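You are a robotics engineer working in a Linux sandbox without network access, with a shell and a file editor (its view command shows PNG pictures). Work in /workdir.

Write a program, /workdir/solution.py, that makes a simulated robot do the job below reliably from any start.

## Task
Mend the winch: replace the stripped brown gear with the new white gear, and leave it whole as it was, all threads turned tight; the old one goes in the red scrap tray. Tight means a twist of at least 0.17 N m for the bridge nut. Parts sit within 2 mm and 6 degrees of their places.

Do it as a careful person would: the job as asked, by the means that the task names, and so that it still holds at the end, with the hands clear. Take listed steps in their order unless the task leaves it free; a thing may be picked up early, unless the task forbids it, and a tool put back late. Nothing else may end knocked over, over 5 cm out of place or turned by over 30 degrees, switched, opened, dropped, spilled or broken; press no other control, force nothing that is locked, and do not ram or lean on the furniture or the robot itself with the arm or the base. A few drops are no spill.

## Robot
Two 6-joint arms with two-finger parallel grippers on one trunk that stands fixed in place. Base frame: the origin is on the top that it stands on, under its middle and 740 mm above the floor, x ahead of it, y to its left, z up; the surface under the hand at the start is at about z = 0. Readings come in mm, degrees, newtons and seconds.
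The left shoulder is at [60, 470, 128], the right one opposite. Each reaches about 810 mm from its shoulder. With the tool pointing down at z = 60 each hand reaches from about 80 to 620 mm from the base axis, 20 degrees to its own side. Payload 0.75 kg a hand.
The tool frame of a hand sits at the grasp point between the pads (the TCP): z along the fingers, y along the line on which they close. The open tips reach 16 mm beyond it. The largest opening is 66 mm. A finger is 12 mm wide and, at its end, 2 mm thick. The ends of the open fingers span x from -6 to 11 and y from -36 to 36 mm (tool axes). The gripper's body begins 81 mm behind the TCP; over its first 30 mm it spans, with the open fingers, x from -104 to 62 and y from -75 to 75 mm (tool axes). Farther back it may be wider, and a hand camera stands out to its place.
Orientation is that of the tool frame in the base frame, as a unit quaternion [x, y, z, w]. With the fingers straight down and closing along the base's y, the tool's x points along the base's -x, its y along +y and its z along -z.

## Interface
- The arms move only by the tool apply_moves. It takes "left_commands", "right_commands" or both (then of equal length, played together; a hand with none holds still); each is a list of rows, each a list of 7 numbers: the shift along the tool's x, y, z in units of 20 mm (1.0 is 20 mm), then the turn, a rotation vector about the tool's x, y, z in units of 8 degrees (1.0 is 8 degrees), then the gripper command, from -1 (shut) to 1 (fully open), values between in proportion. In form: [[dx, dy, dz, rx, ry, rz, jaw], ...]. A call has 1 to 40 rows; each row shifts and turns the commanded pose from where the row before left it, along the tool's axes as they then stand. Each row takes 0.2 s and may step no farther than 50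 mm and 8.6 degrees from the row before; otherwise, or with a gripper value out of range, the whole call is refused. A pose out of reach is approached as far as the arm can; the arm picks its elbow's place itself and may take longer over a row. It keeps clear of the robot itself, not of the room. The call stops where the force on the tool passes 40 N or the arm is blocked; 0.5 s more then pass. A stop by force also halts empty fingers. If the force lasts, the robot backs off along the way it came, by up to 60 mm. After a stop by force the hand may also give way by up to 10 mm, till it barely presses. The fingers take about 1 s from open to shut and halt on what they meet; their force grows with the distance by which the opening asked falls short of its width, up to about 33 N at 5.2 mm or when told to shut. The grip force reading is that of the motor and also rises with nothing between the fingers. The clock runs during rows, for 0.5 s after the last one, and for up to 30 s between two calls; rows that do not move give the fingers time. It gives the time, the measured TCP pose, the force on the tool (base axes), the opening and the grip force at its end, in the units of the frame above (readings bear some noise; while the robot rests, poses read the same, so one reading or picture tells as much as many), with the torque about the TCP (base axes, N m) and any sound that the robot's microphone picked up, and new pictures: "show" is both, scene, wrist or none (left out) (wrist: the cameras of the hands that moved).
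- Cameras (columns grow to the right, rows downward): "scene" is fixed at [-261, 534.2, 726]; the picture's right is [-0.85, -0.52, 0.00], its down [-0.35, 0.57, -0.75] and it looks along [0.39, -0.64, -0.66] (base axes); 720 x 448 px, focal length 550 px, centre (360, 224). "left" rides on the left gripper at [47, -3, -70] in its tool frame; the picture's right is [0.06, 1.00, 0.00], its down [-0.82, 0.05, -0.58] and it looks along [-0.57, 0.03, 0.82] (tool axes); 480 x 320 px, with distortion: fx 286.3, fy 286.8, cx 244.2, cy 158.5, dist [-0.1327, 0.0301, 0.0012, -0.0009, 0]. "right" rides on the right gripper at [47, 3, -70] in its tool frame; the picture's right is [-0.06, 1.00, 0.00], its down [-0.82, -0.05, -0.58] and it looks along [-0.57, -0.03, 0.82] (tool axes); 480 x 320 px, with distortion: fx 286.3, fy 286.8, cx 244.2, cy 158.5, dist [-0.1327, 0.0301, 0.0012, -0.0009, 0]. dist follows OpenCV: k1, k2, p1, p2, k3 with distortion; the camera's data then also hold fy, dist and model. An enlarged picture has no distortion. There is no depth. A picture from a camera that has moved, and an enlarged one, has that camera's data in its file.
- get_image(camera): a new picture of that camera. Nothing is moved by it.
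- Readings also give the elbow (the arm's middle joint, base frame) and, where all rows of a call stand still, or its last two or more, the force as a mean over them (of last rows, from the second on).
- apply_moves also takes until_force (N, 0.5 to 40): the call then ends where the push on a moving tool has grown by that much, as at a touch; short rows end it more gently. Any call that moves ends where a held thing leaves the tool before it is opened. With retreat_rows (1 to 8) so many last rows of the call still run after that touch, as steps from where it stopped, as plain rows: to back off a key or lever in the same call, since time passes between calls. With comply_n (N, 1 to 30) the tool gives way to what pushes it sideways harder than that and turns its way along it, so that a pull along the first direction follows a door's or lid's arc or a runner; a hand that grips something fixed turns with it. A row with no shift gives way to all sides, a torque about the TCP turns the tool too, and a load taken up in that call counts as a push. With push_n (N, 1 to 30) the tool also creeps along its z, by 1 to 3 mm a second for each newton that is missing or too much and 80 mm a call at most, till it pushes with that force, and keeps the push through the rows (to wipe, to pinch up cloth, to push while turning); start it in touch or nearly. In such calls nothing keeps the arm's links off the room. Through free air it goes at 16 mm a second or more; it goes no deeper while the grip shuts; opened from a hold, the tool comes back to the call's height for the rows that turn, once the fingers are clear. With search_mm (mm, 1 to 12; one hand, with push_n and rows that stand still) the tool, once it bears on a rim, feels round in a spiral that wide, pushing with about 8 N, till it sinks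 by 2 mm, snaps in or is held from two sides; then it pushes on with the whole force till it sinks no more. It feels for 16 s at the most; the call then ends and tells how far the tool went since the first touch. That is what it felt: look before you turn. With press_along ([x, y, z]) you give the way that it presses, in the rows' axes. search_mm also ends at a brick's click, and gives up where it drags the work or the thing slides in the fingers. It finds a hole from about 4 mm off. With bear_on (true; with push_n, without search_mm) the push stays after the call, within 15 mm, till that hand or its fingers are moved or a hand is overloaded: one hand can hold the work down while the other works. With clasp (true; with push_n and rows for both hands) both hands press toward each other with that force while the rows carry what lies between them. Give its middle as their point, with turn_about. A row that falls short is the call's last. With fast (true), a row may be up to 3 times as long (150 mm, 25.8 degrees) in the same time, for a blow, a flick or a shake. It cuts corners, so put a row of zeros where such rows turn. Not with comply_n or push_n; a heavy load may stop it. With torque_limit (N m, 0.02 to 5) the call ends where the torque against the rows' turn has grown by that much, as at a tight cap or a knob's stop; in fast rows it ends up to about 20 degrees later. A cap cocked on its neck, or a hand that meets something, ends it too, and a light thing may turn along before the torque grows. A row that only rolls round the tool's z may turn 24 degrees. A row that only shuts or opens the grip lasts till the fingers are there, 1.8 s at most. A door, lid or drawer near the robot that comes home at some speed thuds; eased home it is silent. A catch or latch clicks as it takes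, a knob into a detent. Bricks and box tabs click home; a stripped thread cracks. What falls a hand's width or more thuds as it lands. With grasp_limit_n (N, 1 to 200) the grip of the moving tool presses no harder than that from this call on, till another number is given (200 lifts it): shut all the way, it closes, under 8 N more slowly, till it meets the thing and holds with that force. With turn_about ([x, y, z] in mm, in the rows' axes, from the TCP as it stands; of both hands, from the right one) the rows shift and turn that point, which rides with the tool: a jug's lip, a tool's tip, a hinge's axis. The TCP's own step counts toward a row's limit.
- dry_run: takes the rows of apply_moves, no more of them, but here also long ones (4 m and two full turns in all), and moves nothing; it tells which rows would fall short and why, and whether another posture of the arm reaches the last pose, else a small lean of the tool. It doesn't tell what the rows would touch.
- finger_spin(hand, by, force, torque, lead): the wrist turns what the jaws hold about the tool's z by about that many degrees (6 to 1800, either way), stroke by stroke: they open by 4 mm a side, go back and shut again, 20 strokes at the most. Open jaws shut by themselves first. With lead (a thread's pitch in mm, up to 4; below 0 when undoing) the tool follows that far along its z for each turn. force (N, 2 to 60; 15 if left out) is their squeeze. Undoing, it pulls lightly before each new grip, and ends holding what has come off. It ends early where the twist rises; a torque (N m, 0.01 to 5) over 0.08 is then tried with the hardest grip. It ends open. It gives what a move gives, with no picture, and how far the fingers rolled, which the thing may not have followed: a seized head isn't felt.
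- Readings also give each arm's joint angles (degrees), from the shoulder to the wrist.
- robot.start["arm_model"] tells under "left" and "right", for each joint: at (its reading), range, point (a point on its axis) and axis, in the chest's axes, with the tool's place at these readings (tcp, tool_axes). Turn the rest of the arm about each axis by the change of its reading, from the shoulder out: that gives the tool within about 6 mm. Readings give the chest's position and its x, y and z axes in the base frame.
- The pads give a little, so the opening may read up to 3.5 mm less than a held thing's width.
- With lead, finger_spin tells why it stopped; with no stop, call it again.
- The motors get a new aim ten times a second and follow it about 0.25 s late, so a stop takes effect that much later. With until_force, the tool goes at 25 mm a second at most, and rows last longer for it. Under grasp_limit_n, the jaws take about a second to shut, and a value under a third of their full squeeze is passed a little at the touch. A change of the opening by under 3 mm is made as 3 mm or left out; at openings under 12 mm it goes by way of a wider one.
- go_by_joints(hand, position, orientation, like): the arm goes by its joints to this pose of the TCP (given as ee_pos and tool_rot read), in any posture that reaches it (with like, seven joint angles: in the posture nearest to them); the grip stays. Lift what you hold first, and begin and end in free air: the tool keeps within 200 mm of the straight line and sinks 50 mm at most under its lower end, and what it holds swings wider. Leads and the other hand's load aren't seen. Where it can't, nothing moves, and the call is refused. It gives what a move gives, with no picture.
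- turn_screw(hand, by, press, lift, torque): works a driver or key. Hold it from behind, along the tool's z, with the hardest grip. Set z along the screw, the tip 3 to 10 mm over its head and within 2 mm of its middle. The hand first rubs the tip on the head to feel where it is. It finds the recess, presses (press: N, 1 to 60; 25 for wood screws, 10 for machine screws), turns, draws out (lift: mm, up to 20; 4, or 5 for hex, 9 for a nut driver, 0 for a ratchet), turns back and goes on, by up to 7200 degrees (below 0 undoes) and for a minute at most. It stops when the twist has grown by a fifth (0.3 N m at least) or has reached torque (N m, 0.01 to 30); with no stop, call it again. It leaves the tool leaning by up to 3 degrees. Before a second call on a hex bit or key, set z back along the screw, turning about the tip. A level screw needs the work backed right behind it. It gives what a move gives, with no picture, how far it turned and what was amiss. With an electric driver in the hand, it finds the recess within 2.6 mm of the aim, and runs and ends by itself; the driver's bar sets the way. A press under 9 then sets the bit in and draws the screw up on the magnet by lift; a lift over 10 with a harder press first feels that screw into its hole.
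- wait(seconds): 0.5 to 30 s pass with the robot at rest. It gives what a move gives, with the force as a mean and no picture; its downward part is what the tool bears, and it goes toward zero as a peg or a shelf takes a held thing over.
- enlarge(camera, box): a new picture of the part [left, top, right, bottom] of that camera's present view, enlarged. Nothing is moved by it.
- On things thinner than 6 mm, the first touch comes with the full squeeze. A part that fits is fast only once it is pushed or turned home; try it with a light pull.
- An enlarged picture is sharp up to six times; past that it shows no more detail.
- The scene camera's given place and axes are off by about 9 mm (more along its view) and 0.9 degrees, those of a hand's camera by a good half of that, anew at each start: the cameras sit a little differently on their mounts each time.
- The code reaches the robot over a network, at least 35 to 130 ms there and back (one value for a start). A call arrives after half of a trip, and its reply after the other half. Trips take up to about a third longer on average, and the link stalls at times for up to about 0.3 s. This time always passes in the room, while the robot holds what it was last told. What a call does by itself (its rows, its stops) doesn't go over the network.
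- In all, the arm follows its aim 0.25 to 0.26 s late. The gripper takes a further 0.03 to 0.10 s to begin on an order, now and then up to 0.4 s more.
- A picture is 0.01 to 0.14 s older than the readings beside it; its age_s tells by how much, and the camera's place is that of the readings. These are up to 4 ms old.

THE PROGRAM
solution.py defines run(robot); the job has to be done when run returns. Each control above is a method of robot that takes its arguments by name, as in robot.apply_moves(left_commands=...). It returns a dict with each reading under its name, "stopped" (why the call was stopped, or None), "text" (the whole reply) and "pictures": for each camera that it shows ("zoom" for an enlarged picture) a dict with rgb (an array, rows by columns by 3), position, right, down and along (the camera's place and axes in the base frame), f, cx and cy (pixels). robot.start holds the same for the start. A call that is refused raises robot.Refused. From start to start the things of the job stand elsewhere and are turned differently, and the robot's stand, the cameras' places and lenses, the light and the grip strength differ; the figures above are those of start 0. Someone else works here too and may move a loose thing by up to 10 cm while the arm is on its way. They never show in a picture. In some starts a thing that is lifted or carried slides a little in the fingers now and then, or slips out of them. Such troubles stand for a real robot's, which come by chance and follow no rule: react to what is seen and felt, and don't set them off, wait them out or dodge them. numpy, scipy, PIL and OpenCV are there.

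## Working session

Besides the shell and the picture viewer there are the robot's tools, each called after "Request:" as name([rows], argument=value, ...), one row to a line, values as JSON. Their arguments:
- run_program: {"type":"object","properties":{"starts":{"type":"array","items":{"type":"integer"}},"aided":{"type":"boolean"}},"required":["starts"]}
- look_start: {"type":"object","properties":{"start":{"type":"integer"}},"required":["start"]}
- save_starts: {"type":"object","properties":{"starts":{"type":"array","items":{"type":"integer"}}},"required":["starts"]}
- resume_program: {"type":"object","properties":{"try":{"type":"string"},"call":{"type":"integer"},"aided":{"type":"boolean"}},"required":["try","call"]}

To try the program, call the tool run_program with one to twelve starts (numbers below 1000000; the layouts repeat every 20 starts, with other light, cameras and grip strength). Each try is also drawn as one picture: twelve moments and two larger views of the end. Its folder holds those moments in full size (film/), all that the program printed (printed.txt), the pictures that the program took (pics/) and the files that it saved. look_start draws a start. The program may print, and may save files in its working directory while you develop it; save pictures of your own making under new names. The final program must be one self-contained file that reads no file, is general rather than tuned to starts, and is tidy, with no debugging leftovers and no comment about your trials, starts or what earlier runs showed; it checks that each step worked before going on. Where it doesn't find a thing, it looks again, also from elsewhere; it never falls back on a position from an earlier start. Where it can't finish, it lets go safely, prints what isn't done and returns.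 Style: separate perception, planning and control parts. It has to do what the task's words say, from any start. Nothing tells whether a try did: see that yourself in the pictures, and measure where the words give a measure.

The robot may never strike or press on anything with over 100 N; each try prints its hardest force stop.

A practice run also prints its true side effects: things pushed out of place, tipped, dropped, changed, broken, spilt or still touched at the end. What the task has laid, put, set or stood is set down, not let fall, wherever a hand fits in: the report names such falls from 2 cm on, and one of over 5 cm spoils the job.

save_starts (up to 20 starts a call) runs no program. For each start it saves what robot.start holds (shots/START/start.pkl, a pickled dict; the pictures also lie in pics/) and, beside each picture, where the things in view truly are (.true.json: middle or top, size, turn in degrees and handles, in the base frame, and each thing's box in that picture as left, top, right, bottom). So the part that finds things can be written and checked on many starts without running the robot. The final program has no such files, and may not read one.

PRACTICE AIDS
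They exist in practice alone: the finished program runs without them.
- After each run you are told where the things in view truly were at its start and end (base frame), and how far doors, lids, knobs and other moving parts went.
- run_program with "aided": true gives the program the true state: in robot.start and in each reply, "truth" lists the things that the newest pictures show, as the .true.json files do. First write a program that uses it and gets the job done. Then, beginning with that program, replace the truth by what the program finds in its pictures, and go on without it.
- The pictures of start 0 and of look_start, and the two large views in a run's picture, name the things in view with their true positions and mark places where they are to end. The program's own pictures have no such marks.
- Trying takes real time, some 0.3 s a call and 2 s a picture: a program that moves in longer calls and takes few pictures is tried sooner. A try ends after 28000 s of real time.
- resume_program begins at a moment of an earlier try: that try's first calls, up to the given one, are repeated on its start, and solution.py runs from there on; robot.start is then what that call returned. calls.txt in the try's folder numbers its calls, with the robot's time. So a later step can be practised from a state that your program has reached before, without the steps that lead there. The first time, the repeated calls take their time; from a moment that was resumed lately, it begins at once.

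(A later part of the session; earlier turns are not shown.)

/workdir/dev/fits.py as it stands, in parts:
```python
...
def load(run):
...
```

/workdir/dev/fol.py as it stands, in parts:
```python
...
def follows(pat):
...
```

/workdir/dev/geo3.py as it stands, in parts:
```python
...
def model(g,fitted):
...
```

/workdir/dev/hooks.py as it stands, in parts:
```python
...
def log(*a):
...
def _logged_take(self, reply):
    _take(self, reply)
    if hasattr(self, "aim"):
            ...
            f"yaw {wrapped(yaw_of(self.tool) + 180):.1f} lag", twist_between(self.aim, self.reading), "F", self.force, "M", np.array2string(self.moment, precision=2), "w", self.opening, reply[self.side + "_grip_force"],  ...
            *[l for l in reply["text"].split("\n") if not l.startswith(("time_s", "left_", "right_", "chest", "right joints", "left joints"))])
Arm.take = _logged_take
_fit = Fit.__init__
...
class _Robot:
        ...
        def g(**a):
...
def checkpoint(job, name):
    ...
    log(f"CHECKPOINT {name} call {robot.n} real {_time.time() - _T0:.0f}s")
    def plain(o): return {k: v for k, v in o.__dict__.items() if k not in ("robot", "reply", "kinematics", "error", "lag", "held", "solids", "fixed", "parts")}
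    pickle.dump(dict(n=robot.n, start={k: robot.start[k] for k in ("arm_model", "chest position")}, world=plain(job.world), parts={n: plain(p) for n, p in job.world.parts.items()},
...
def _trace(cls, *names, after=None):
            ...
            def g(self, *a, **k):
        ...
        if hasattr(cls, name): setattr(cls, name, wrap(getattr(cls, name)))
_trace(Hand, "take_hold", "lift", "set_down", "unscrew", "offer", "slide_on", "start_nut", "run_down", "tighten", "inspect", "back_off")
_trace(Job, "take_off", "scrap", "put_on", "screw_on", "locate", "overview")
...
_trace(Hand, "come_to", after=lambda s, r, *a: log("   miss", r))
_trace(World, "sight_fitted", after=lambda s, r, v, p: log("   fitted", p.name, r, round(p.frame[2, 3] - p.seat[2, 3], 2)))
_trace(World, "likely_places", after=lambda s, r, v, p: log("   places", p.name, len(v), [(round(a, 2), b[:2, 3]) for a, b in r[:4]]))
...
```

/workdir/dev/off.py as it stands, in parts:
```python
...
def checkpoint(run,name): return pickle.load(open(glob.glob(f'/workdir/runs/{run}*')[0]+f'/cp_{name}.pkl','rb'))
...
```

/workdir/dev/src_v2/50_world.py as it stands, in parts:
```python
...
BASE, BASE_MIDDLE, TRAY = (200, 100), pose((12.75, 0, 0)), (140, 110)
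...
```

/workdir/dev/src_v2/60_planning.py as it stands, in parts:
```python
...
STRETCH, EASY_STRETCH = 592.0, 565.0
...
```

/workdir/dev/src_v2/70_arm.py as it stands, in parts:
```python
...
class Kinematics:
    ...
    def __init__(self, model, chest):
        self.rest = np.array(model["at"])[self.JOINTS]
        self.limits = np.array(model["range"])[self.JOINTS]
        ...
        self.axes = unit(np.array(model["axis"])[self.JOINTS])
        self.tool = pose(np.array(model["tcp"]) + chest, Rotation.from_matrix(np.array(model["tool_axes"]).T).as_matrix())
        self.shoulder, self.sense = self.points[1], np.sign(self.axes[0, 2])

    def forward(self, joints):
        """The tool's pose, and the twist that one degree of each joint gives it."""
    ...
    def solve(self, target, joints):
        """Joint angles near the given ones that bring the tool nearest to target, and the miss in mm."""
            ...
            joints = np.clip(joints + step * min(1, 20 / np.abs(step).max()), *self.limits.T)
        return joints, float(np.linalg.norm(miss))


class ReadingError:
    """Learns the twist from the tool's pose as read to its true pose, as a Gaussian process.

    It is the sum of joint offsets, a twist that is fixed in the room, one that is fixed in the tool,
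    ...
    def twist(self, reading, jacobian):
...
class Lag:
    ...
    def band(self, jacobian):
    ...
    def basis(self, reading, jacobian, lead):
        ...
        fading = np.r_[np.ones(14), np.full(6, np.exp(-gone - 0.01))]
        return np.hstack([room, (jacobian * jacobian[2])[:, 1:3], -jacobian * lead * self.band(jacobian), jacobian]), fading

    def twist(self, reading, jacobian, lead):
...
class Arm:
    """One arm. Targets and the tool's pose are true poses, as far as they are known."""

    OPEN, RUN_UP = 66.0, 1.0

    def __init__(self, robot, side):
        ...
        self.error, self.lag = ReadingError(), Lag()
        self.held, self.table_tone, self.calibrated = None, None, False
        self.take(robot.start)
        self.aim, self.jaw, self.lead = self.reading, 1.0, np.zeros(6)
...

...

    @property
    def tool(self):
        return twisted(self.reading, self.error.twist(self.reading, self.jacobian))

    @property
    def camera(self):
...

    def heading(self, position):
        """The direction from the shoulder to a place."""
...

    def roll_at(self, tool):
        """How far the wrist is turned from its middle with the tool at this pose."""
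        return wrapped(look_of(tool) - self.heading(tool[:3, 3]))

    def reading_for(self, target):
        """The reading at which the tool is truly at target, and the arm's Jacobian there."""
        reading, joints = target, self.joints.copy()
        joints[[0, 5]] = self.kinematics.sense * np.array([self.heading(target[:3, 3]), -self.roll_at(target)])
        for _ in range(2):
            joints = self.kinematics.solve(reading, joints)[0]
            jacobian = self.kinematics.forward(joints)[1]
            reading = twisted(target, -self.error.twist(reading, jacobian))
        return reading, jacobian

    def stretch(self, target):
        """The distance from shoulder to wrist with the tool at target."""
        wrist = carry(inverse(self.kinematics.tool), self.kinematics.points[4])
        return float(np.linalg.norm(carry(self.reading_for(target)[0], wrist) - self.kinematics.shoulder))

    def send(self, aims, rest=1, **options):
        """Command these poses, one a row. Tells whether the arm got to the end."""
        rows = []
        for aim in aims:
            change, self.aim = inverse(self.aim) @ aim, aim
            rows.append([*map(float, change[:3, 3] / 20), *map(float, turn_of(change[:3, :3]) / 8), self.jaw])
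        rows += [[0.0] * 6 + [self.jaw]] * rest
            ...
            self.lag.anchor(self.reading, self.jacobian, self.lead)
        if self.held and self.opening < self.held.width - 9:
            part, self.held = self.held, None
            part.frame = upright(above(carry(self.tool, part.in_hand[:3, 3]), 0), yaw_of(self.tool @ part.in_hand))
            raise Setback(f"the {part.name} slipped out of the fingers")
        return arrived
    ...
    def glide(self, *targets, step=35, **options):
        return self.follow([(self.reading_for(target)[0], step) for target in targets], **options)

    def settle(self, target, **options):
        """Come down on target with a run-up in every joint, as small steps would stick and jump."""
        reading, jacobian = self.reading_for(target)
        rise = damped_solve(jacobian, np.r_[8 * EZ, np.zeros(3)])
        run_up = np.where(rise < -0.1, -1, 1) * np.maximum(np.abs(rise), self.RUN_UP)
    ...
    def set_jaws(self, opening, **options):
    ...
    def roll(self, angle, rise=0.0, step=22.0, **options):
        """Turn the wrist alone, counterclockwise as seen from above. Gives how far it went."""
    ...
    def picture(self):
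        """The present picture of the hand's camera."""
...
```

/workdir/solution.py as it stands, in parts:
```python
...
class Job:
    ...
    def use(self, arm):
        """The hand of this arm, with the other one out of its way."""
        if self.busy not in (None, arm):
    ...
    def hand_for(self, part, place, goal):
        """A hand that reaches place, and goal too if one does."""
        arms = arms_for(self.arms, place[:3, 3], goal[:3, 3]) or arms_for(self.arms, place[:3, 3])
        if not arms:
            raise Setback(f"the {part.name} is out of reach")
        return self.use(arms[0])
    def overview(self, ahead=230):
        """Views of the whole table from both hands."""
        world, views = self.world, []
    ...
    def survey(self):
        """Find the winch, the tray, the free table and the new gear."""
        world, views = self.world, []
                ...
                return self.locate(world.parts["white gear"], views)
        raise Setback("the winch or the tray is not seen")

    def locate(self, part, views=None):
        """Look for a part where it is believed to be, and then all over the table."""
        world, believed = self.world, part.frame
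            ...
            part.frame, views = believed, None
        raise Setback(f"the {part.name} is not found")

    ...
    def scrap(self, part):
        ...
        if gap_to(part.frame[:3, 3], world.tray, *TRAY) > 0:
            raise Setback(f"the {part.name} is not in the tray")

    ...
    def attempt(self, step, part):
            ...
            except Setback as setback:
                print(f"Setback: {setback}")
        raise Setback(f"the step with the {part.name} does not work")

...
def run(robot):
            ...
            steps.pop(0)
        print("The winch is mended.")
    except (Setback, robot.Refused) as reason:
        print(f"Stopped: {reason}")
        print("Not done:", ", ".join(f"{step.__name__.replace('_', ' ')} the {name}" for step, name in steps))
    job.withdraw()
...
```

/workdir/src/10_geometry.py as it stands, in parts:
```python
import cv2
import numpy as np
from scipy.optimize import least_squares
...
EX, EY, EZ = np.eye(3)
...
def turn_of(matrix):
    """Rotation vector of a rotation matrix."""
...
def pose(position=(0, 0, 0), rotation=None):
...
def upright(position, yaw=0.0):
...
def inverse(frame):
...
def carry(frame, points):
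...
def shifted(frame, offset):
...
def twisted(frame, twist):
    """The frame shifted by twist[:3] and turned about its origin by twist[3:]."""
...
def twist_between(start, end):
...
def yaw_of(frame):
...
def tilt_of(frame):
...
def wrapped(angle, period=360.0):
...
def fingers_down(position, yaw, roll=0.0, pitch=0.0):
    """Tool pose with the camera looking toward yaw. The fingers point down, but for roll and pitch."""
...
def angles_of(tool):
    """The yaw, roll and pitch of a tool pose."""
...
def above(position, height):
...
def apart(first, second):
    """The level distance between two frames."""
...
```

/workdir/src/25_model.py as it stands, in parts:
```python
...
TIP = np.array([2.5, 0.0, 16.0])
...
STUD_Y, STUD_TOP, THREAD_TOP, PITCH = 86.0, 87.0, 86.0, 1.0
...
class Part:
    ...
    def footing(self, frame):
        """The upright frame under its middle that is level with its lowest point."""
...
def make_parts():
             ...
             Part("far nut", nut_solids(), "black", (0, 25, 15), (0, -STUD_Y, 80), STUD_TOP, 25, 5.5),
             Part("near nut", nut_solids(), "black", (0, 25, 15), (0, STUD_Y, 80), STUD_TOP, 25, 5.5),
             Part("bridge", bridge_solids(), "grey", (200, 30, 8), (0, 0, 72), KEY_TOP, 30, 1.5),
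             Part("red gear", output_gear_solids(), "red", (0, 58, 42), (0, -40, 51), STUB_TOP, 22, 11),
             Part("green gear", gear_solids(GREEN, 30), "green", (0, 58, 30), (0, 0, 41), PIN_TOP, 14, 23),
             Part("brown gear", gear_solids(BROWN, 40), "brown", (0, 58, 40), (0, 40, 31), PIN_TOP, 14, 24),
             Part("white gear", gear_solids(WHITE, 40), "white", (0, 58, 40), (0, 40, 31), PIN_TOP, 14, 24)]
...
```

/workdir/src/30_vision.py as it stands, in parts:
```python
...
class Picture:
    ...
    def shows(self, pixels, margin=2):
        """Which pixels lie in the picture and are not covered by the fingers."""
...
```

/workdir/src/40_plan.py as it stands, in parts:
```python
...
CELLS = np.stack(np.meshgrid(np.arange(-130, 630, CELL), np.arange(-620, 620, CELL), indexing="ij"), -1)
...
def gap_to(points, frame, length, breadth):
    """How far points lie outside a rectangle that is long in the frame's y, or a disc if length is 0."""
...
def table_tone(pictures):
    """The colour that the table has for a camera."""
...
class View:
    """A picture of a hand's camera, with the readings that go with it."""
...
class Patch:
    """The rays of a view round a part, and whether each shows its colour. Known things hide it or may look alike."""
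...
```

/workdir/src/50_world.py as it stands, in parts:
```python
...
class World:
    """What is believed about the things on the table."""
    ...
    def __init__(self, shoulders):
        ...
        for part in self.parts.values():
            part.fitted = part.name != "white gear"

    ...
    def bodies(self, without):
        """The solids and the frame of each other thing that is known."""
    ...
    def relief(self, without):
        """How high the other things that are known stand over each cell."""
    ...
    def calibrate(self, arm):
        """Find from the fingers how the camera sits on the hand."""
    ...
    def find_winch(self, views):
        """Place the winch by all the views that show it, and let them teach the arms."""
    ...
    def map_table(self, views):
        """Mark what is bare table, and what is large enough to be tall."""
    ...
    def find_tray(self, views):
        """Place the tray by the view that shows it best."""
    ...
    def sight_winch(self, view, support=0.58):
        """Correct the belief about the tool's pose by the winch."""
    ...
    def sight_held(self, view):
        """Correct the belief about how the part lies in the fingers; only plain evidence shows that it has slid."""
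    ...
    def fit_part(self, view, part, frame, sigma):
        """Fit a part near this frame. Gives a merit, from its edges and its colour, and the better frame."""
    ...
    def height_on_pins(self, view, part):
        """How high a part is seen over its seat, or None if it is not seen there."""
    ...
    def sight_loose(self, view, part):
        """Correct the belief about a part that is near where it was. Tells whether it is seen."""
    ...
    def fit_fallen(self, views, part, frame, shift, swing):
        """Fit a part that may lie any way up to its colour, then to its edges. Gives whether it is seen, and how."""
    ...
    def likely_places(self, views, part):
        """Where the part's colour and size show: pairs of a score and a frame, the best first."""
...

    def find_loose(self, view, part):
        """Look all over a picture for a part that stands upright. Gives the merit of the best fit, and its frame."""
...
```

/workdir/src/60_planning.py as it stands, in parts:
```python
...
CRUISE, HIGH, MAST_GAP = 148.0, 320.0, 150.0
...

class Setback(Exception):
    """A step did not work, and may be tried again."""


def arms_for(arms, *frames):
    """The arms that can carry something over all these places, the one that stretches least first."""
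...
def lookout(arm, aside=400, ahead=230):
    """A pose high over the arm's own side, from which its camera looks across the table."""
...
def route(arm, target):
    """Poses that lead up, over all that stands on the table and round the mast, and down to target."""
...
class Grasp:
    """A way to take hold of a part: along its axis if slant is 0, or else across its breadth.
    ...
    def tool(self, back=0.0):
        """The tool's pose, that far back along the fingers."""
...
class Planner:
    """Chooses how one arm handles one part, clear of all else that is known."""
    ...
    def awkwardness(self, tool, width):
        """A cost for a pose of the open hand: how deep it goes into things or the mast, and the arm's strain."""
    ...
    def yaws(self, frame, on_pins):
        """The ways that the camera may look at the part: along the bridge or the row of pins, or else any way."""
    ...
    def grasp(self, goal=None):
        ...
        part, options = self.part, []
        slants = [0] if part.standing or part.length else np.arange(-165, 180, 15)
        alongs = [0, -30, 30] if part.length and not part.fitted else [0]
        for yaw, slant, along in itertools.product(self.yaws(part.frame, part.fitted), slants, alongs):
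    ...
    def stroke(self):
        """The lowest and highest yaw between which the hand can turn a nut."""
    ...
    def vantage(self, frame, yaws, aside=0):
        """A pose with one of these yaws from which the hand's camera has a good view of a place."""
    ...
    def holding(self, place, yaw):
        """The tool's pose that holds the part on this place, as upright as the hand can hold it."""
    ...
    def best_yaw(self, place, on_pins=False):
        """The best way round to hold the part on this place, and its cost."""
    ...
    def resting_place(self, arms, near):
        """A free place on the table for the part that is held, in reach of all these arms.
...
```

```bash
cd /workdir; python3 - <<'E'
def sub(path, old, new):
    s=open(path).read(); assert s.count(old)==1,(path,old[:50],s.count(old)); open(path,'w').write(s.replace(old,new))
sub('src/10_geometry.py','import cv2\n','import itertools\n\nimport cv2\n')
sub('src/60_planning.py','np.arange(-165, 180, 15)\n        alongs','np.arange(-170, 180, 10)\n        alongs')
a='src/70_arm.py'
sub(a,'''class Setback(Exception):
    """A step did not work, and may be tried again."""


''','')
sub(a,'''        self.tool = pose(np.array(model["tcp"]) + chest, Rotation.from_matrix(np.array(model["tool_axes"]).T).as_matrix())
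''','''        self.tool = pose(model["tcp"] + chest, Rotation.from_matrix(np.transpose(model["tool_axes"])).as_matrix())
''')
sub(a,'''        return np.hstack([room, (jacobian * jacobian[2])[:, 1:3], -jacobian * lead * self.band(jacobian), jacobian]), fading
''','''        sag, friction = (jacobian * jacobian[2])[:, 1:3], -jacobian * lead * self.band(jacobian)
        return np.hstack([room, sag, friction, jacobian]), fading
''')
sub(a,'''    OPEN, RUN_UP = 66.0, 1.0
''','''    OPEN, RUN_UP, STRETCH, TOO_HARD = 66.0, 1.0, 592.0, 100.0
''')
sub(a,'''        self.held, self.table_tone, self.calibrated = None, None, False
''','''        self.held, self.held_width, self.table_tone, self.calibrated = None, 0.0, None, False
''')
sub(a,'''    @property
    def camera(self):
        return self.tool @ inverse(self.mount)

''','')
s=open(a).read()
i=s.index('    def roll_at'); j=s.index('    def send')
s=s[:i]+'''    def roll_at(self, tool):
        """How far the wrist is turned from its middle with the tool at this pose."""
        return wrapped(angles_of(tool)[0] - self.heading(tool[:3, 3]))

    def posture(self, target):
        """The reading at which the tool is truly at target, the joint angles there, and by how much they miss it."""
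        reading, joints = target, self.joints.copy()
        joints[[0, 3, 5]] = self.kinematics.sense * np.array([self.heading(target[:3, 3]), 0, -self.roll_at(target)])
        for _ in range(2):
            joints, miss = self.kinematics.solve(reading, joints)
            reading = twisted(target, -self.error.twist(reading, self.kinematics.forward(joints)[1]))
        return reading, joints, miss

    def stretch(self, target):
        """The distance from shoulder to wrist with the tool at target."""
        return self.kinematics.stretch(self.posture(target)[0])

    def strain(self, target):
        """A cost for a pose of the tool: the wrist far round or straight, the arm stretched, a joint near its end."""
        reading, joints, miss = self.posture(target)
        margin = np.abs(self.kinematics.limits - joints[:, None]).min()
        cost = 0.03 * abs(joints[5]) + max(self.kinematics.stretch(reading) - 580, 0) + 3 * max(25 - joints[4], 0)
        return cost + 5 * max(10 - margin, 0) + 5 * self.TOO_HARD * (miss > 3)

'''+s[j:]
s=s.replace('''        return joints, float(np.linalg.norm(miss))
''','''        return joints, float(np.linalg.norm(miss))

    def stretch(self, reading):
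        wrist = carry(reading @ inverse(self.tool), self.points[4])
        return float(np.linalg.norm(wrist - self.shoulder))
''')
s=s.replace('''        if self.held and self.opening < self.held.width - 9:
            part, self.held = self.held, None
            part.frame = upright(above(carry(self.tool, part.in_hand[:3, 3]), 0), yaw_of(self.tool @ part.in_hand))
''','''        if self.held and (self.opening < self.held_width - 7 or "left the tool" in self.reply["text"]):
            part, self.held = self.held, None
            foot = self.tool @ part.in_hand
            part.frame = upright(above(foot[:3, 3], 0), yaw_of(foot))
''')
s=s.replace('self.reading_for(target)[0], step)','self.posture(target)[0], step)')
s=s.replace('''        reading, jacobian = self.reading_for(target)
''','''        reading, joints, _ = self.posture(target)
        jacobian = self.kinematics.forward(joints)[1]
''')
open(a,'w').write(s)
E
cat > src/80_hand.py <<'E'


# ============================================================================
# Control: what a hand does with a part
# ============================================================================

class Hand:
    """An arm that works by what its camera shows."""

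    TIGHT = 0.28

    def __init__(self, arm, world):
        self.arm, self.world = arm, world
        self.wrist_friction = []

    def planner(self, part):
        return Planner(self.world, self.arm, part)

    def travel(self, target, **options):
        arm = self.arm
        if arm.strain(target) > arm.TOO_HARD or not arm.glide(*route(arm, target), **options):
            raise Setback(f"the {arm.side} arm does not get there")

    def back_off(self):
        """Rise from wherever a step has ended, letting go of what is gripped but not lifted."""
        arm = self.arm
        if not arm.held and arm.jaw == -1 and arm.opening > 5:
            arm.set_jaws(arm.opening + 20)
        if arm.tool[2, 3] < CRUISE - 10:
            arm.glide(shifted(arm.tool, (CRUISE - arm.tool[2, 3]) * EZ), step=6, free=False)

    def view_from(self, target):
        """Go to a pose with open jaws, and take a picture."""
        self.arm.jaw = 1.0
        self.travel(target, show="wrist")
        view = View(self.arm)
        if self.world.winch is not None:
            self.world.sight_winch(view, 0.65)
        return view

    def look(self, part=None):
        """Correct the beliefs by a new picture. Tells whether it shows the winch, or a loose part where it was."""
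        world, view = self.world, View(self.arm)
        held = not self.arm.held or world.sight_held(view)
        winch = world.sight_winch(view)
        if part is None or part.fitted:
            return held and winch
        before = part.frame
        return (world.sight_loose(view, part) or world.find_loose(view, part)) and apart(before, part.frame) < 20

    def see(self, part):
        if not self.look(part):
            raise Setback(f"the {part.name} is not seen where it should be")

    def inspect(self, part, place):
        """Go over a place and tell whether the part is seen there: on its pins, standing loose or fallen over."""
        world, planner = self.world, self.planner(part)
        on_pins = apart(place, world.seat(part)) < 30
        view = self.view_from(planner.vantage(place, planner.yaws(world.winch if on_pins else place, on_pins)))
        part.frame, part.fitted = upright(place[:3, 3], yaw_of(place)), False
        height = world.height_on_pins(view, part) if on_pins else None
        if height is not None:
            part.frame, part.fitted = shifted(world.seat(part), height * EZ), True
            return True
        if world.find_loose(view, part, world.SURE):
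            return True
        for spot in world.coloured_spots(view, part):
            if arms_for([self.arm], spot):
                yaw = angles_of(planner.vantage(spot, planner.yaws(spot, False)))[0]
                views = [self.view_from(planner.vantage(spot, [yaw], aside)) for aside in (-55, 55, 0)]
                if world.find_fallen(views, part, spot):
                    return True
        return world.find_loose(view, part)

    def line_up(self, target, tolerance, part):
        """Bring the tool to target(), which may change with what is seen."""
        arm = self.arm
        point, length = (part.in_hand[:3, 3], part.length) if arm.held else (TIP, 0)
        for attempt in range(10):
            arm.settle(target(), show="wrist")
            if not self.look(None if arm.held else part):
                raise Setback(f"the {part.name} is not seen where it should be")
            error = inverse(arm.tool) @ target()
            offset, turning = carry(error, point) - point, turn_of(error[:3, :3])
            miss = np.linalg.norm(offset[:2]) + np.radians(abs(turning[2])) * 0.35 * length
            if max(miss, 0.6 * np.linalg.norm(turning[:2])) < tolerance * (1 + 0.15 * attempt):
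                return
        raise Setback("the hand does not come to rest on its mark")

    def come_to(self, target, tolerance):
        """Settle on target by the readings alone."""
        for attempt in range(8):
            miss = twist_between(self.arm.tool, target)[:3]
            if np.abs(miss).max() < tolerance + 0.2 * attempt:
                return miss
            self.arm.settle(target)
        raise Setback("the hand does not come to rest on its mark")

    def lower(self, target, force, step, short=4):
        """Go down toward target until something is met, and tell whether that is less than short above it.

        A first stop may be only the joints' friction.
        """
        arm = self.arm
        for _ in range(3):
            if arm.glide(target, step=step, until_force=force, free=False) or arm.tool[2, 3] < target[2, 3] + short:
                return True
        return False

    def foot(self):
        """The frame of the part that is held."""
        return self.arm.tool @ self.arm.held.in_hand

    def take_hold(self, grasp):
        arm, part = self.arm, grasp.part
        arm.set_jaws(grasp.width + 22)
        if not part.fitted:
            self.travel(self.planner(part).vantage(part.frame, angles_of(grasp.axes)[:1]), show="wrist")
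            self.see(part)
        self.travel(grasp.tool(grasp.depth + 28), show="wrist")
        self.see(part)
        self.line_up(lambda: grasp.tool(grasp.depth), 1.2, part)
        if not self.lower(grasp.tool(0.7), 10, 4):
            raise Setback(f"the fingers meet something at the {part.name}")
        self.come_to(grasp.tool(0.7), 1.5)
        self.grip(grasp)

    def grip(self, grasp):
        arm, part = self.arm, grasp.part
        arm.set_jaws(0)
        if not -4.5 - 0.05 * grasp.width < arm.opening - grasp.width < 1.5:
            raise Setback(f"the fingers do not close on the {part.name}")
        part.in_hand = inverse(arm.tool) @ part.frame
        part.in_hand[1, 3] = 0
        part.gripped, arm.held_width = part.in_hand, arm.opening

    def lift(self, part):
        """Draw the part that is gripped straight up, off its pins."""
        arm, fitted = self.arm, part.fitted
        rise = max(part.clear - part.frame[2, 3], 0) * fitted + 12
        arm.held, part.fitted = part, False
        if not arm.glide(shifted(arm.tool, rise * EZ), step=4, free=False, show="wrist"):
            arm.held, part.fitted = None, fitted
            raise Setback(f"the {part.name} does not come up")
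        self.look()

    def pick_up(self, part, goal):
        if part.threaded and part.fitted:
            self.unscrew(part)
        else:
            self.take_hold(self.planner(part).grasp(goal))
        self.lift(part)

    def let_go(self, part):
        """Open the jaws and draw them back."""
        arm, arm.held = self.arm, None
        arm.set_jaws(arm.opening + 22)
        arm.glide(arm.tool @ pose((0, 0, part.tips - part.height - 14)), step=6, free=False, show="wrist")

    def set_down(self, place):
        part, planner = self.arm.held, self.planner(self.arm.held)
        yaw = planner.best_yaw(place)[0]
        self.travel(planner.holding(shifted(place, 52 * EZ), yaw), show="wrist")
        self.look()
        down = planner.holding(place, yaw)
        if not (self.lower(shifted(down, 14 * EZ), 8, 5) and self.lower(shifted(down, -14 * EZ), 5, 2, short=22)):
            raise Setback(f"the {part.name} does not come to stand where it should")
        part.frame = part.footing(self.foot())
        self.let_go(part)
        self.see(part)

    def gap(self):
        """How high the part that is held is over its seat."""
        return self.foot()[2, 3] - self.arm.held.seat[2, 3]

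    def offer(self, yaw):
        """Line the part that is held up over its pins, and lower it until it meets something."""
        part, planner = self.arm.held, self.planner(self.arm.held)
        seat = self.world.seat(part)
        over = shifted(seat, (part.clear + 4 - part.seat[2, 3]) * EZ)
        self.travel(planner.holding(shifted(over, 12 * EZ), yaw), show="wrist")
        self.look()
        self.line_up(lambda: planner.holding(over, yaw), 0.5, part)
        self.press(planner.holding(seat, yaw), 5)

    def press(self, seated, force):
        part = self.arm.held
        self.arm.glide(shifted(seated, -6 * EZ), step=2.5, until_force=force, free=False, show="wrist")
        self.look()
        if not part.square:
            raise Setback(f"the {part.name} has tipped in the fingers")

    def work_home(self):
        """Turn the part to and fro under a light push until teeth, flats or holes meet."""
        arm, part = self.arm, self.arm.held
        for swing in part.swing * np.array([1, -2, 3, -4, 4, -4]):
            if self.gap() < 1.5 or (self.foot()[2, 3] > part.clear - 3 and part.name != "drum"):
                break
            arm.send([shifted(arm.aim, -4 * EZ)], rest=0)
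            arm.roll(swing, -2, step=min(3, part.swing / 2), torque_limit=0.12)
            self.press(shifted(arm.tool, -self.gap() * EZ), 10)
        return self.gap() < 1.5

    def slide_on(self):
        part = self.arm.held
        self.offer(self.planner(part).best_yaw(self.world.seat(part), on_pins=True)[0])
        if not self.work_home():
            raise Setback(f"the {part.name} does not go home")
        self.leave_fitted(part)

    def leave_fitted(self, part):
        """Let go of a part, and see that it sits in its place."""
        world = self.world
        part.frame, part.fitted = world.seat(part), True
        self.let_go(part)
        view = View(self.arm)
        world.sight_winch(view)
        height = world.height_on_pins(view, part)
        if height is None or height > 3:
            self.back_off()
            if not self.inspect(part, part.frame) or not part.fitted or part.frame[2, 3] > part.seat[2, 3] + 3:
                raise Setback(f"the {part.name} does not sit in its place")
            part.frame = world.seat(part)

    def comes_up(self):
        """Pull gently on what is gripped, and tell whether it follows."""
        arm = self.arm
        aim, height = arm.aim, arm.reading[2, 3]
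        arm.send([shifted(aim, rise * EZ) for rise in (5, 10, 14)])
        if arm.reading[2, 3] - height > 3:
            return True
        arm.send([aim])
        return False

    def regrip(self, grasp):
        """Open, turn the wrist back and take the nut anew."""
        arm, target = self.arm, grasp.tool()
        arm.set_jaws(48)
        arm.roll(arm.roll_at(target) - arm.roll_at(arm.tool))
        self.wrist_friction.append(abs(arm.moment[2]))
        miss = self.come_to(target, 2.2)
        arm.send([shifted(arm.aim, 0.3 * miss)], rest=0)
        self.grip(grasp)

    def spin(self, nut, angle, **options):
        """Turn the nut that is gripped, following its thread."""
        turned = self.arm.roll(angle, angle / 360 * PITCH, **options)
        nut.frame = shifted(nut.frame, turned / 360 * PITCH * EZ)

    def unscrew(self, nut):
        low, high = self.planner(nut).stroke()
        grasp = Grasp(nut, low)
        self.take_hold(grasp)
        while nut.frame[2, 3] < STUD_TOP + 4:
            self.spin(nut, high - low)
            if nut.frame[2, 3] > THREAD_TOP - 2 and self.comes_up():
                return
            self.regrip(grasp)
        raise Setback(f"the {nut.name} does not come off")

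    def screw_on(self):
        """Set the nut that is held on its stud, and turn it down until it is tight."""
        arm, nut = self.arm, self.arm.held
        low, high = self.planner(nut).stroke()
        self.start_nut(nut, low, high)
        grasp = Grasp(nut, high)
        while nut.frame[2, 3] > nut.seat[2, 3] - 3:
            self.regrip(grasp)
            near = nut.frame[2, 3] < nut.seat[2, 3] + 1.7
            self.spin(nut, low - high, step=8 if near else 22, torque_limit=0.1)
            if arm.stopped:
                if arm.roll_at(arm.tool) < -120:
                    self.regrip(grasp)
                if self.tighten(nut):
                    return self.leave_fitted(nut)
        raise Setback(f"the {nut.name} does not get tight")

    def start_nut(self, nut, low, high):
        """Turn the nut on the end of its stud until the thread holds it."""
        arm = self.arm
        self.offer(high)
        nut.frame = shifted(self.world.seat(nut), (THREAD_TOP - nut.seat[2, 3]) * EZ)
        arm.send([shifted(arm.aim, -3 * EZ)])
        self.spin(nut, low - high, step=10, torque_limit=0.12)
        if self.comes_up():
            raise Setback(f"the {nut.name} does not take its thread")
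        arm.held, nut.fitted = None, True

    def tighten(self, nut):
        """Turn on in small steps. Tells whether the twist, less the wrist's friction, got high enough."""
        friction, twists = np.median(self.wrist_friction), [0.0]
        for step in range(20):
            self.spin(nut, -2, rest=3)
            twists.append(self.arm.moment[2] - friction)
            if np.mean(twists[-2:]) > self.TIGHT:
                return True
            if step > 3 and max(twists) < 0.1:
                break
        return False
E
cat > src/90_job.py <<'E'


# ============================================================================
# The job
# ============================================================================

class Job:
    """The steps of the repair, with the hands taking turns."""

    TRIES, LOOKOUTS = 12, (230, 310, 160)

    def __init__(self, robot):
        self.arms = [Arm(robot, side) for side in ("left", "right")]
        self.world = World([arm.kinematics.shoulder for arm in self.arms])
        self.hands = {arm: Hand(arm, self.world) for arm in self.arms}
        self.busy = None

    def use(self, arm):
        """The hand of this arm, with the other one out of its way."""
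        if self.busy not in (None, arm):
            self.hands[self.busy].travel(lookout(self.busy))
        self.busy = arm
        return self.hands[arm]

    def hand_for(self, part, place, goal):
        """A hand that reaches place, and goal too if one does."""
        arms = arms_for(self.arms, place, goal) or arms_for(self.arms, place)
        if not arms:
            raise Setback(f"the {part.name} is out of reach")
        return self.use(arms[0])

    def overview(self, ahead):
        """Views of the whole table from both hands."""
        views = []
        for arm in self.arms:
            hand, own = self.use(arm), []
            for aside in (400, 260, 120):
                own.append(hand.view_from(lookout(arm, aside, ahead)))
                if not arm.calibrated:
                    self.world.calibrate(arm)
            if arm.table_tone is None:
                arm.table_tone = table_tone([view.picture for view in own])
            views += own
        return views

    def survey(self):
        """Find the winch, the tray, the free table and the new gear."""
        world, views = self.world, []
        for arm in sorted(self.arms, key=lambda arm: abs(arm.tool[1, 3])):
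            world.calibrate(arm)
            arm.glide(fingers_down(lookout(arm)[:3, 3], 0), lookout(arm))
        for ahead in self.LOOKOUTS:
            views += self.overview(ahead)
            if (world.winch is not None or world.find_winch(views)) and world.find_tray(views):
                world.map_table(views)
                return self.locate(world.parts["white gear"], views)
        raise Setback("the winch or the tray is not seen")

    def locate(self, part, views=None):
        """Look for a part where it is believed to be, and then all over the table."""
        world, believed, seat = self.world, part.frame, self.world.seat(part)
        for ahead in self.LOOKOUTS:
            if believed is not None and self.inspect(part, believed):
                return
            for score, place in world.likely_places(views or self.overview(ahead), part)[:3]:
                if score > 0.2 and self.inspect(part, place):
                    return
            if believed is not None and self.inspect(part, seat):
                return
            part.frame, views = believed, None
        raise Setback(f"the {part.name} is not found")

    def inspect(self, part, place):
        reached = arms_for(self.arms, place)
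        return bool(reached) and self.hand_for(part, place, self.world.seat(part)).inspect(part, place)

    def locate_tray(self):
        if not any(self.world.find_tray(self.overview(ahead)) for ahead in self.LOOKOUTS):
            raise Setback("the tray is not seen")

    def park(self, arms, near):
        """Set the part that is held down in reach of these arms. A place where that fails is not tried again."""
        hand, part = self.hands[self.busy], self.busy.held
        place = hand.planner(part).resting_place(arms, near)
        try:
            hand.set_down(place)
        except Setback:
            if self.busy.held:
                self.world.bare &= gap_to(CELLS, place, part.length, part.breadth) > 10
            raise

    def fetch(self, part, goal):
        """A hand that holds the part squarely and reaches goal. If need be, it is set down and taken anew."""
        for _ in range(4):
            hand = self.hand_for(part, part.frame, goal)
            hand.pick_up(part, goal)
            reaches = arms_for([hand.arm], goal)
            if reaches and part.square:
                return hand
            self.park(reaches or self.arms, goal)
        raise Setback(f"the {part.name} does not come to lie well in a hand")

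    def take_off(self, part):
        seat = self.world.seat(part)
        self.park([self.fetch(part, seat).arm], seat)

    def scrap(self, part):
        self.locate_tray()
        self.fetch(part, self.world.tray).set_down(shifted(self.world.tray, 4 * EZ))
        self.locate_tray()
        if gap_to(part.frame[:3, 3], self.world.tray, *TRAY) > -15:
            raise Setback(f"the {part.name} is not in the tray")

    def put_on(self, part):
        self.fetch(part, self.world.seat(part)).slide_on()

    def screw_on(self, nut):
        self.fetch(nut, self.world.seat(nut)).screw_on()

    def free_hand(self):
        """Rise, and set down what is still held."""
        self.hands[self.busy].back_off()
        if self.busy.held:
            self.park([self.busy], self.busy.tool)

    def attempt(self, step, part):
        """Do a step; after a setback, find the part anew and do the step again."""
        for count in range(self.TRIES):
            try:
                if count:
                    self.free_hand()
                    self.locate(part)
                return step(part)
            except Setback as setback:
                print(f"Setback: {setback}")
        raise Setback(f"the step with the {part.name} does not work")

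    def withdraw(self):
        """Take the hand away, empty."""
        for _ in range(3 * (self.busy is not None)):
            try:
                self.free_hand()
                return self.hands[self.busy].travel(lookout(self.busy))
            except Setback as setback:
                print(f"Setback: {setback}")


def run(robot):
    job = Job(robot)
    steps = [*((job.take_off, name) for name in ("drum", "far nut", "near nut", "bridge", "red gear", "green gear")),
             (job.scrap, "brown gear"),
             *((job.put_on, name) for name in ("white gear", "green gear", "red gear", "bridge")),
             (job.screw_on, "near nut"), (job.screw_on, "far nut"), (job.put_on, "drum")]
    try:
        job.survey()
        while steps:
            job.attempt(steps[0][0], job.world.parts[steps[0][1]])
            steps.pop(0)
        print("The winch is mended.")
    except (Setback, robot.Refused) as reason:
        print(f"Stopped: {reason}")
        print("Not done:", ", ".join(f"{step.__name__.replace('_', ' ')} the {name}" for step, name in steps))
    job.withdraw()
E
python3 - <<'E'
w='/workdir/src/50_world.py'
s=open(w).read()
a=s.index('    def find_loose')
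s=s[:a]+'''    def find_loose(self, view, part, merit=SEEN):
        """Look all over a picture for a part that stands upright. Tells whether it is seen with that merit."""
        guesses = [part.footing(part.frame), *(frame for _, frame in self.likely_places([view], part))]
        fits = [self.fit_part(view, part, guess, [4, 9 if part.length else 4, 3, 1, 1, 3]) for guess in guesses]
        best, frame = max(fits, key=lambda fit: fit[0])
        if best > merit:
            part.frame = frame
        return best > merit

    def coloured_spots(self, view, part):
        """The likely places at which no known thing explains the part's colour."""
        known = self.bodies(part)
        return [frame for _, frame in self.likely_places([view], part)
                if Patch(view, part, frame, 0, known).wanted.sum() > 40]

    def find_fallen(self, views, part, spot):
        """Look in several views for a part that lies any way up near a spot. Tells whether it is seen."""
        swing = 12 if part.length else 90
        seen, frame = self.fit_fallen(views, part, shifted(spot, part.breadth / 4 * EZ), [12, 12, 12], swing)
        if seen:
            part.frame = frame
        return seen
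'''
open(w,'w').write(s)
h='/workdir/dev/hooks.py'
s=open(h).read()
s=s.replace('"unscrew", "offer", "slide_on", "start_nut", "run_down", "tighten", "inspect", "back_off")','"unscrew", "offer", "slide_on", "start_nut", "tighten", "inspect", "back_off")')
s=s.replace('''_trace(World, "sight_fitted", after=lambda s, r, v, p: log("   fitted", p.name, r, round(p.frame[2, 3] - p.seat[2, 3], 2)))''',
'''_trace(World, "height_on_pins", after=lambda s, r, v, p: log("   fitted", p.name, r))
_trace(World, "fit_part", after=lambda s, r, v, p, *a: log("   merit", p.name, round(r[0], 2), r[1][:3, 3], round(tilt_of(r[1]), 1), round(yaw_of(r[1]))))
_trace(World, "fit_fallen", after=lambda s, r, v, p, *a: log("   fallen", p.name, len(v), r[0], r[1][:3, 3], np.round(100 * r[1][:3, 2]), round(tilt_of(r[1]), 1)))
_trace(Planner, "grasp", after=lambda s, r, *a: log("   grasp", s.part.name, angles_of(r.axes), r.point, r.width, round(s.awkwardness(r.tool(), r.width), 1)))
_trace(Planner, "resting_place", after=lambda s, r, arms, near: log("   rest", s.part.name, len(arms), r[:2, 3], round(yaw_of(r)), np.array(s.best_yaw(r))))
_bo = best_overlap
def best_overlap(*a):
    r = _bo(*a); log("   overlap", round(r[0], 2)); return r''')
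s=s.replace('''"held", "solids", "fixed", "parts")}''','''"held", "solids", "fixed", "parts", "corners")}''')
s=s.replace('''*[l for l in reply["text"].split("\\n") if not l.startswith(("time_s", "left_", "right_", "chest", "right joints", "left joints"))])''','''*[l for l in reply["text"].split("\\n") if not l.startswith(("time_s", "left_", "right_", "chest", "right joints", "left joints", "stopped"))])''')
open(h,'w').write(s)
E
dev/build.sh dev/hooks.py; awk 'length>120{print FILENAME": "FNR}' src/*.py
```

```text
1979 solution.py
```

```bash
cd /workdir; python3 - <<'E'
def sub(path, old, new):
    s=open(path).read(); assert s.count(old)==1,(path,old[:50],s.count(old)); open(path,'w').write(s.replace(old,new))
sub('src/80_hand.py','''        arm, arm.held = self.arm, None
''','''        arm = self.arm
        arm.held = None
''')
sub('src/80_hand.py','sight_winch(view, 0.65)','sight_winch(view, 0.7)')
E
cat > dev/plan1.py <<'E'
"""plan all parkings of a run offline"""
import sys;sys.path.insert(0,'/workdir/dev')
from off import *
import time
exec(open('/workdir/src/90_job.py').read())
S0=pickle.load(open(sorted(glob.glob('/workdir/shots/*/start.pkl'))[0],'rb'))
def job_of(cp):
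    class R: start=dict(S0)
    R.start.update(cp['start'])
    job=Job(R);job.world.__dict__.update(cp['world'])
    for n,p in cp['parts'].items():
        for k in ('frame','fitted','gripped','in_hand'):setattr(job.world.parts[n],k,p[k])
    for a,(plain,error,held) in zip(job.arms,cp['arms']):
        a.__dict__.update(plain);a.error.__dict__.update(error[0]);a.lag.__dict__.update(error[1])
    return job
def plan(run):
    job=job_of(checkpoint(run,'survey'));w=job.world;out=[];t0=time.time();hard=0
    def pick(p,goal):
        arms=arms_for(job.arms,p.frame,goal) or arms_for(job.arms,p.frame);arm=arms[0];pl=Planner(w,arm,p)
        if p.threaded and p.fitted:
            lo,hi=pl.stroke();g=Grasp(p,lo);out.append(f'stroke{hi-lo:.0f}')
        else:g=pl.grasp(goal)
        c=pl.awkwardness(g.tool(),g.width)
        if c>6:out.append(f'!grasp {p.name} {c:.0f}')
        p.in_hand=inverse(g.tool())@p.frame;p.fitted=False;return arm
    def park(p,arm,arms,near):
        pl=Planner(w,arm,p);r=pl.resting_place(arms,near);y,c=pl.best_yaw(r);p.frame=r
        sp=max(np.linalg.norm(r[:2,3]-a.kinematics.shoulder[:2]) for a in arms)
        if c>6 or len(arms)>1 or sp>470:out.append(f'{"H " if len(arms)>1 else ""}{p.name[:6]}{r[:2,3].round().astype(int).tolist()} s{sp:.0f} c{c:.0f}')
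    def fetch(p,goal):
        arm=pick(p,goal)
        if not arms_for([arm],goal):park(p,arm,job.arms,goal);arm=pick(p,goal);assert arms_for([arm],goal)
        return arm
    for n in ("drum", "far nut", "near nut", "bridge", "red gear", "green gear"):
        p=w.parts[n];arm=fetch(p,w.seat(p));park(p,arm,[arm],w.seat(p))
    snap={n:p.frame for n,p in w.parts.items()}
    im=np.dstack([w.bare*120,np.clip(w.relief(None)*4,0,255),np.clip(3.5*(25-w.tall_gap),0,255)]).astype(np.uint8)[::-1,::-1]
    p=w.parts['brown gear'];arm=fetch(p,w.tray);c=Planner(w,arm,p).best_yaw(shifted(w.tray,4*EZ))[1];p.frame=w.tray
    if c>6:out.append(f'!tray {c:.0f}')
    for n in ("white gear", "green gear", "red gear", "bridge","near nut","far nut","drum"):
        p=w.parts[n];arm=fetch(p,w.seat(p));c=Planner(w,arm,p).best_yaw(w.seat(p),True)[1];p.frame,p.fitted=w.seat(p),True
        if c>6:out.append(f'!seat {n} {c:.0f}')
    return f"{run[-3:]} {w.winch[:2,3].round().astype(int)} {time.time()-t0:.0f}s "+'; '.join(o for o in out if o!='stroke240'),im
if __name__=='__main__':
    from multiprocessing import Pool
    runs=[r.split('/')[-1] for r in sorted(glob.glob('/workdir/runs/026*'))+sorted(glob.glob('/workdir/runs/028*'))][:20]
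    R=Pool(4).map(plan,runs)
    for r in R:print(r[0])
    ims=[np.ascontiguousarray(r[1][30:,40:-40]) for r in R]
    cv2.imwrite('/workdir/pics/m.png',np.vstack([np.hstack(ims[i:i+4]) for i in range(0,20,4)]))
E
nproc; time python3 dev/plan1.py
```

```text
2
100 [136 -59] 8s stroke80
101 [ 190 -101] 10s H brown [137, 64] s540 c0
102 [191  -2] 9s 
103 [236 -51] 9s 
104 [290 -99] 10s H brown [188, 1] s488 c0
105 [336 -51] 10s H brown [224, 1] s499 c0
106 [143 -95] 9s stroke160
107 [287 -51] 9s 
108 [ 235 -103] 10s H brown [149, 1] s479 c0
109 [191 -57] 9s 
110 [ 289 -101] 10s H brown [188, 1] s488 c0
111 [ 240 -103] 10s H brown [149, 31] s509 c0
112 [189 -96] 10s H brown [143, 46] s523 c0
113 [338 -52] 10s H brown [188, 1] s488 c0
114 [286 -49] 9s 
115 [137 -51] 8s stroke160
116 [140 -56] 5s stroke160
117 [235 -49] 4s 
118 [237 -52] 5s 
119 [239   4] 4s 
real	0m47.001s
user	1m30.802s
sys	0m1.371s
```

View /workdir/pics/m.png

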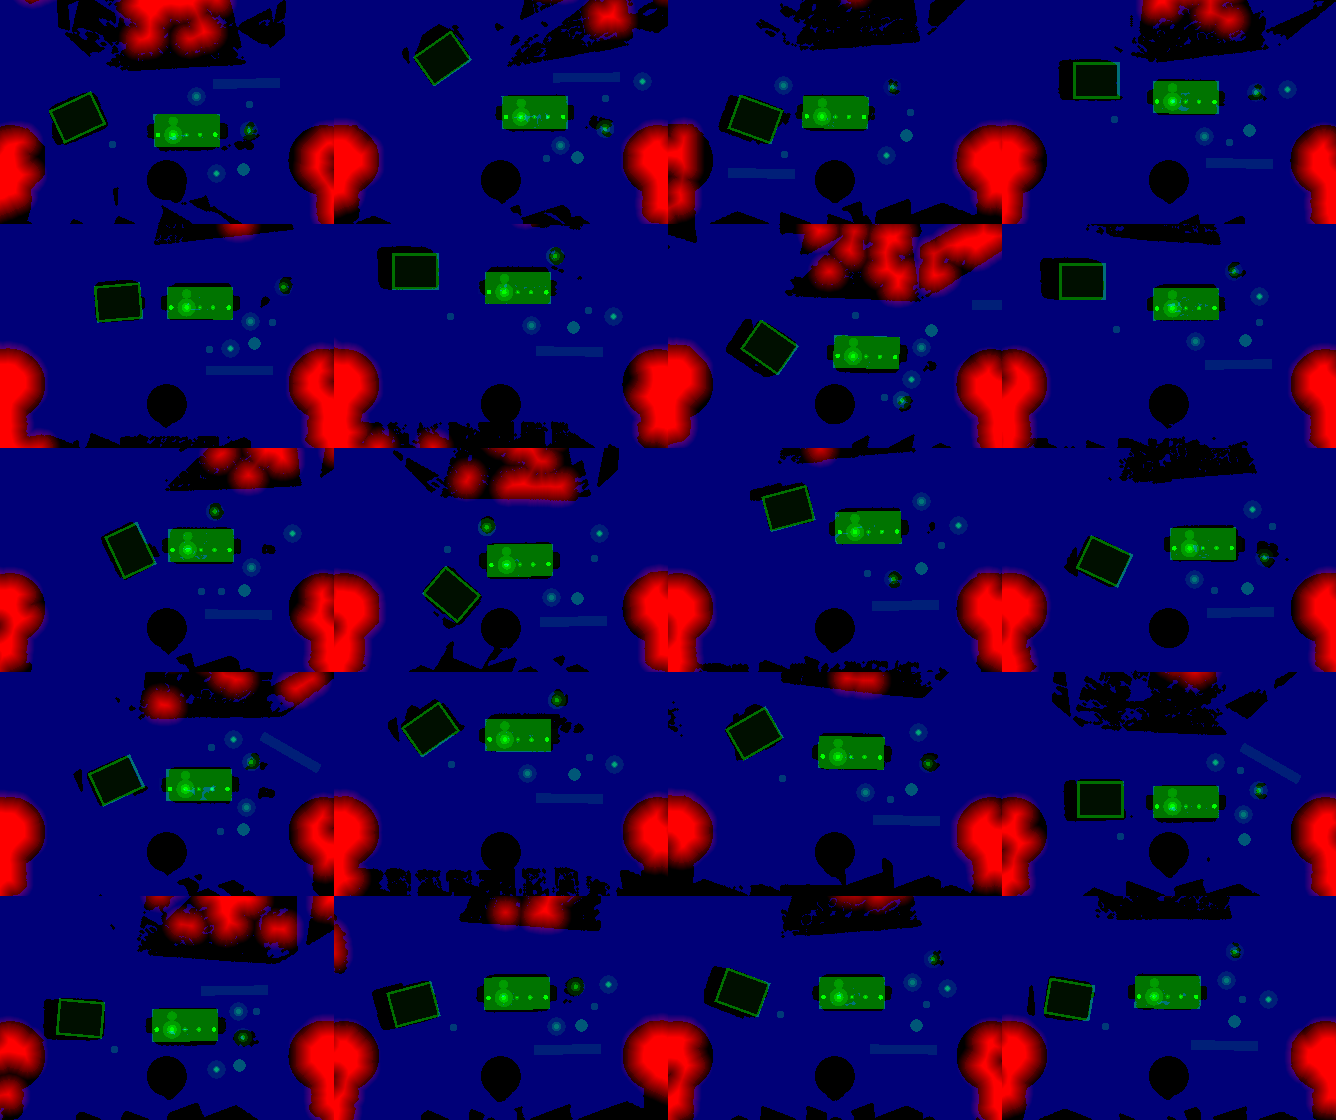

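```bash
cd /workdir; ls runs/026_start100/film | head -20; python3 - <<'E'
import cv2,glob,numpy as np
a=[cv2.imread(sorted(glob.glob(f'/workdir/runs/{r}/pics/*scene.png'))[k]) for r,k in(('026_start100',3),('026_start106',8))]
cv2.imwrite('/workdir/pics/m.png',np.hstack(a))
E
awk '/== take_off near nut/,/== lift/' runs/026_start100/log.txt | grep -o "yaw [-0-9.]*" | uniq | tr '\n' ' ' | cut -c1-400
```

```text
00_0s.png
01_60s.png
02_105s.png
03_171s.png
04_260s.png
05_376s.png
06_474s.png
07_567s.png
08_635s.png
09_781s.png
10_946s.png
11_1062s.png
yaw 89.6 yaw -92.7 yaw -110.5 yaw -110.3 yaw -110.5 yaw -110.3 yaw 49.8 yaw 49.9 yaw -109.9 yaw -110.2 yaw 49.8 yaw 49.6 yaw -109.9 yaw -110.1 yaw 49.5 yaw 49.6 yaw -110.0 yaw -110.1 yaw 49.5 yaw 49.9 yaw -110.0 yaw -110.1 yaw -110.5 yaw 49.0 yaw 49.3 yaw -109.6 yaw -109.7 yaw -110.0 yaw 49.8 yaw -109.9 yaw -110.0 yaw 49.5 yaw 49.8 yaw -110.5 yaw 49.0 yaw 49.4 yaw -109.6 yaw -109.9 yaw 49.5 yaw 49
```

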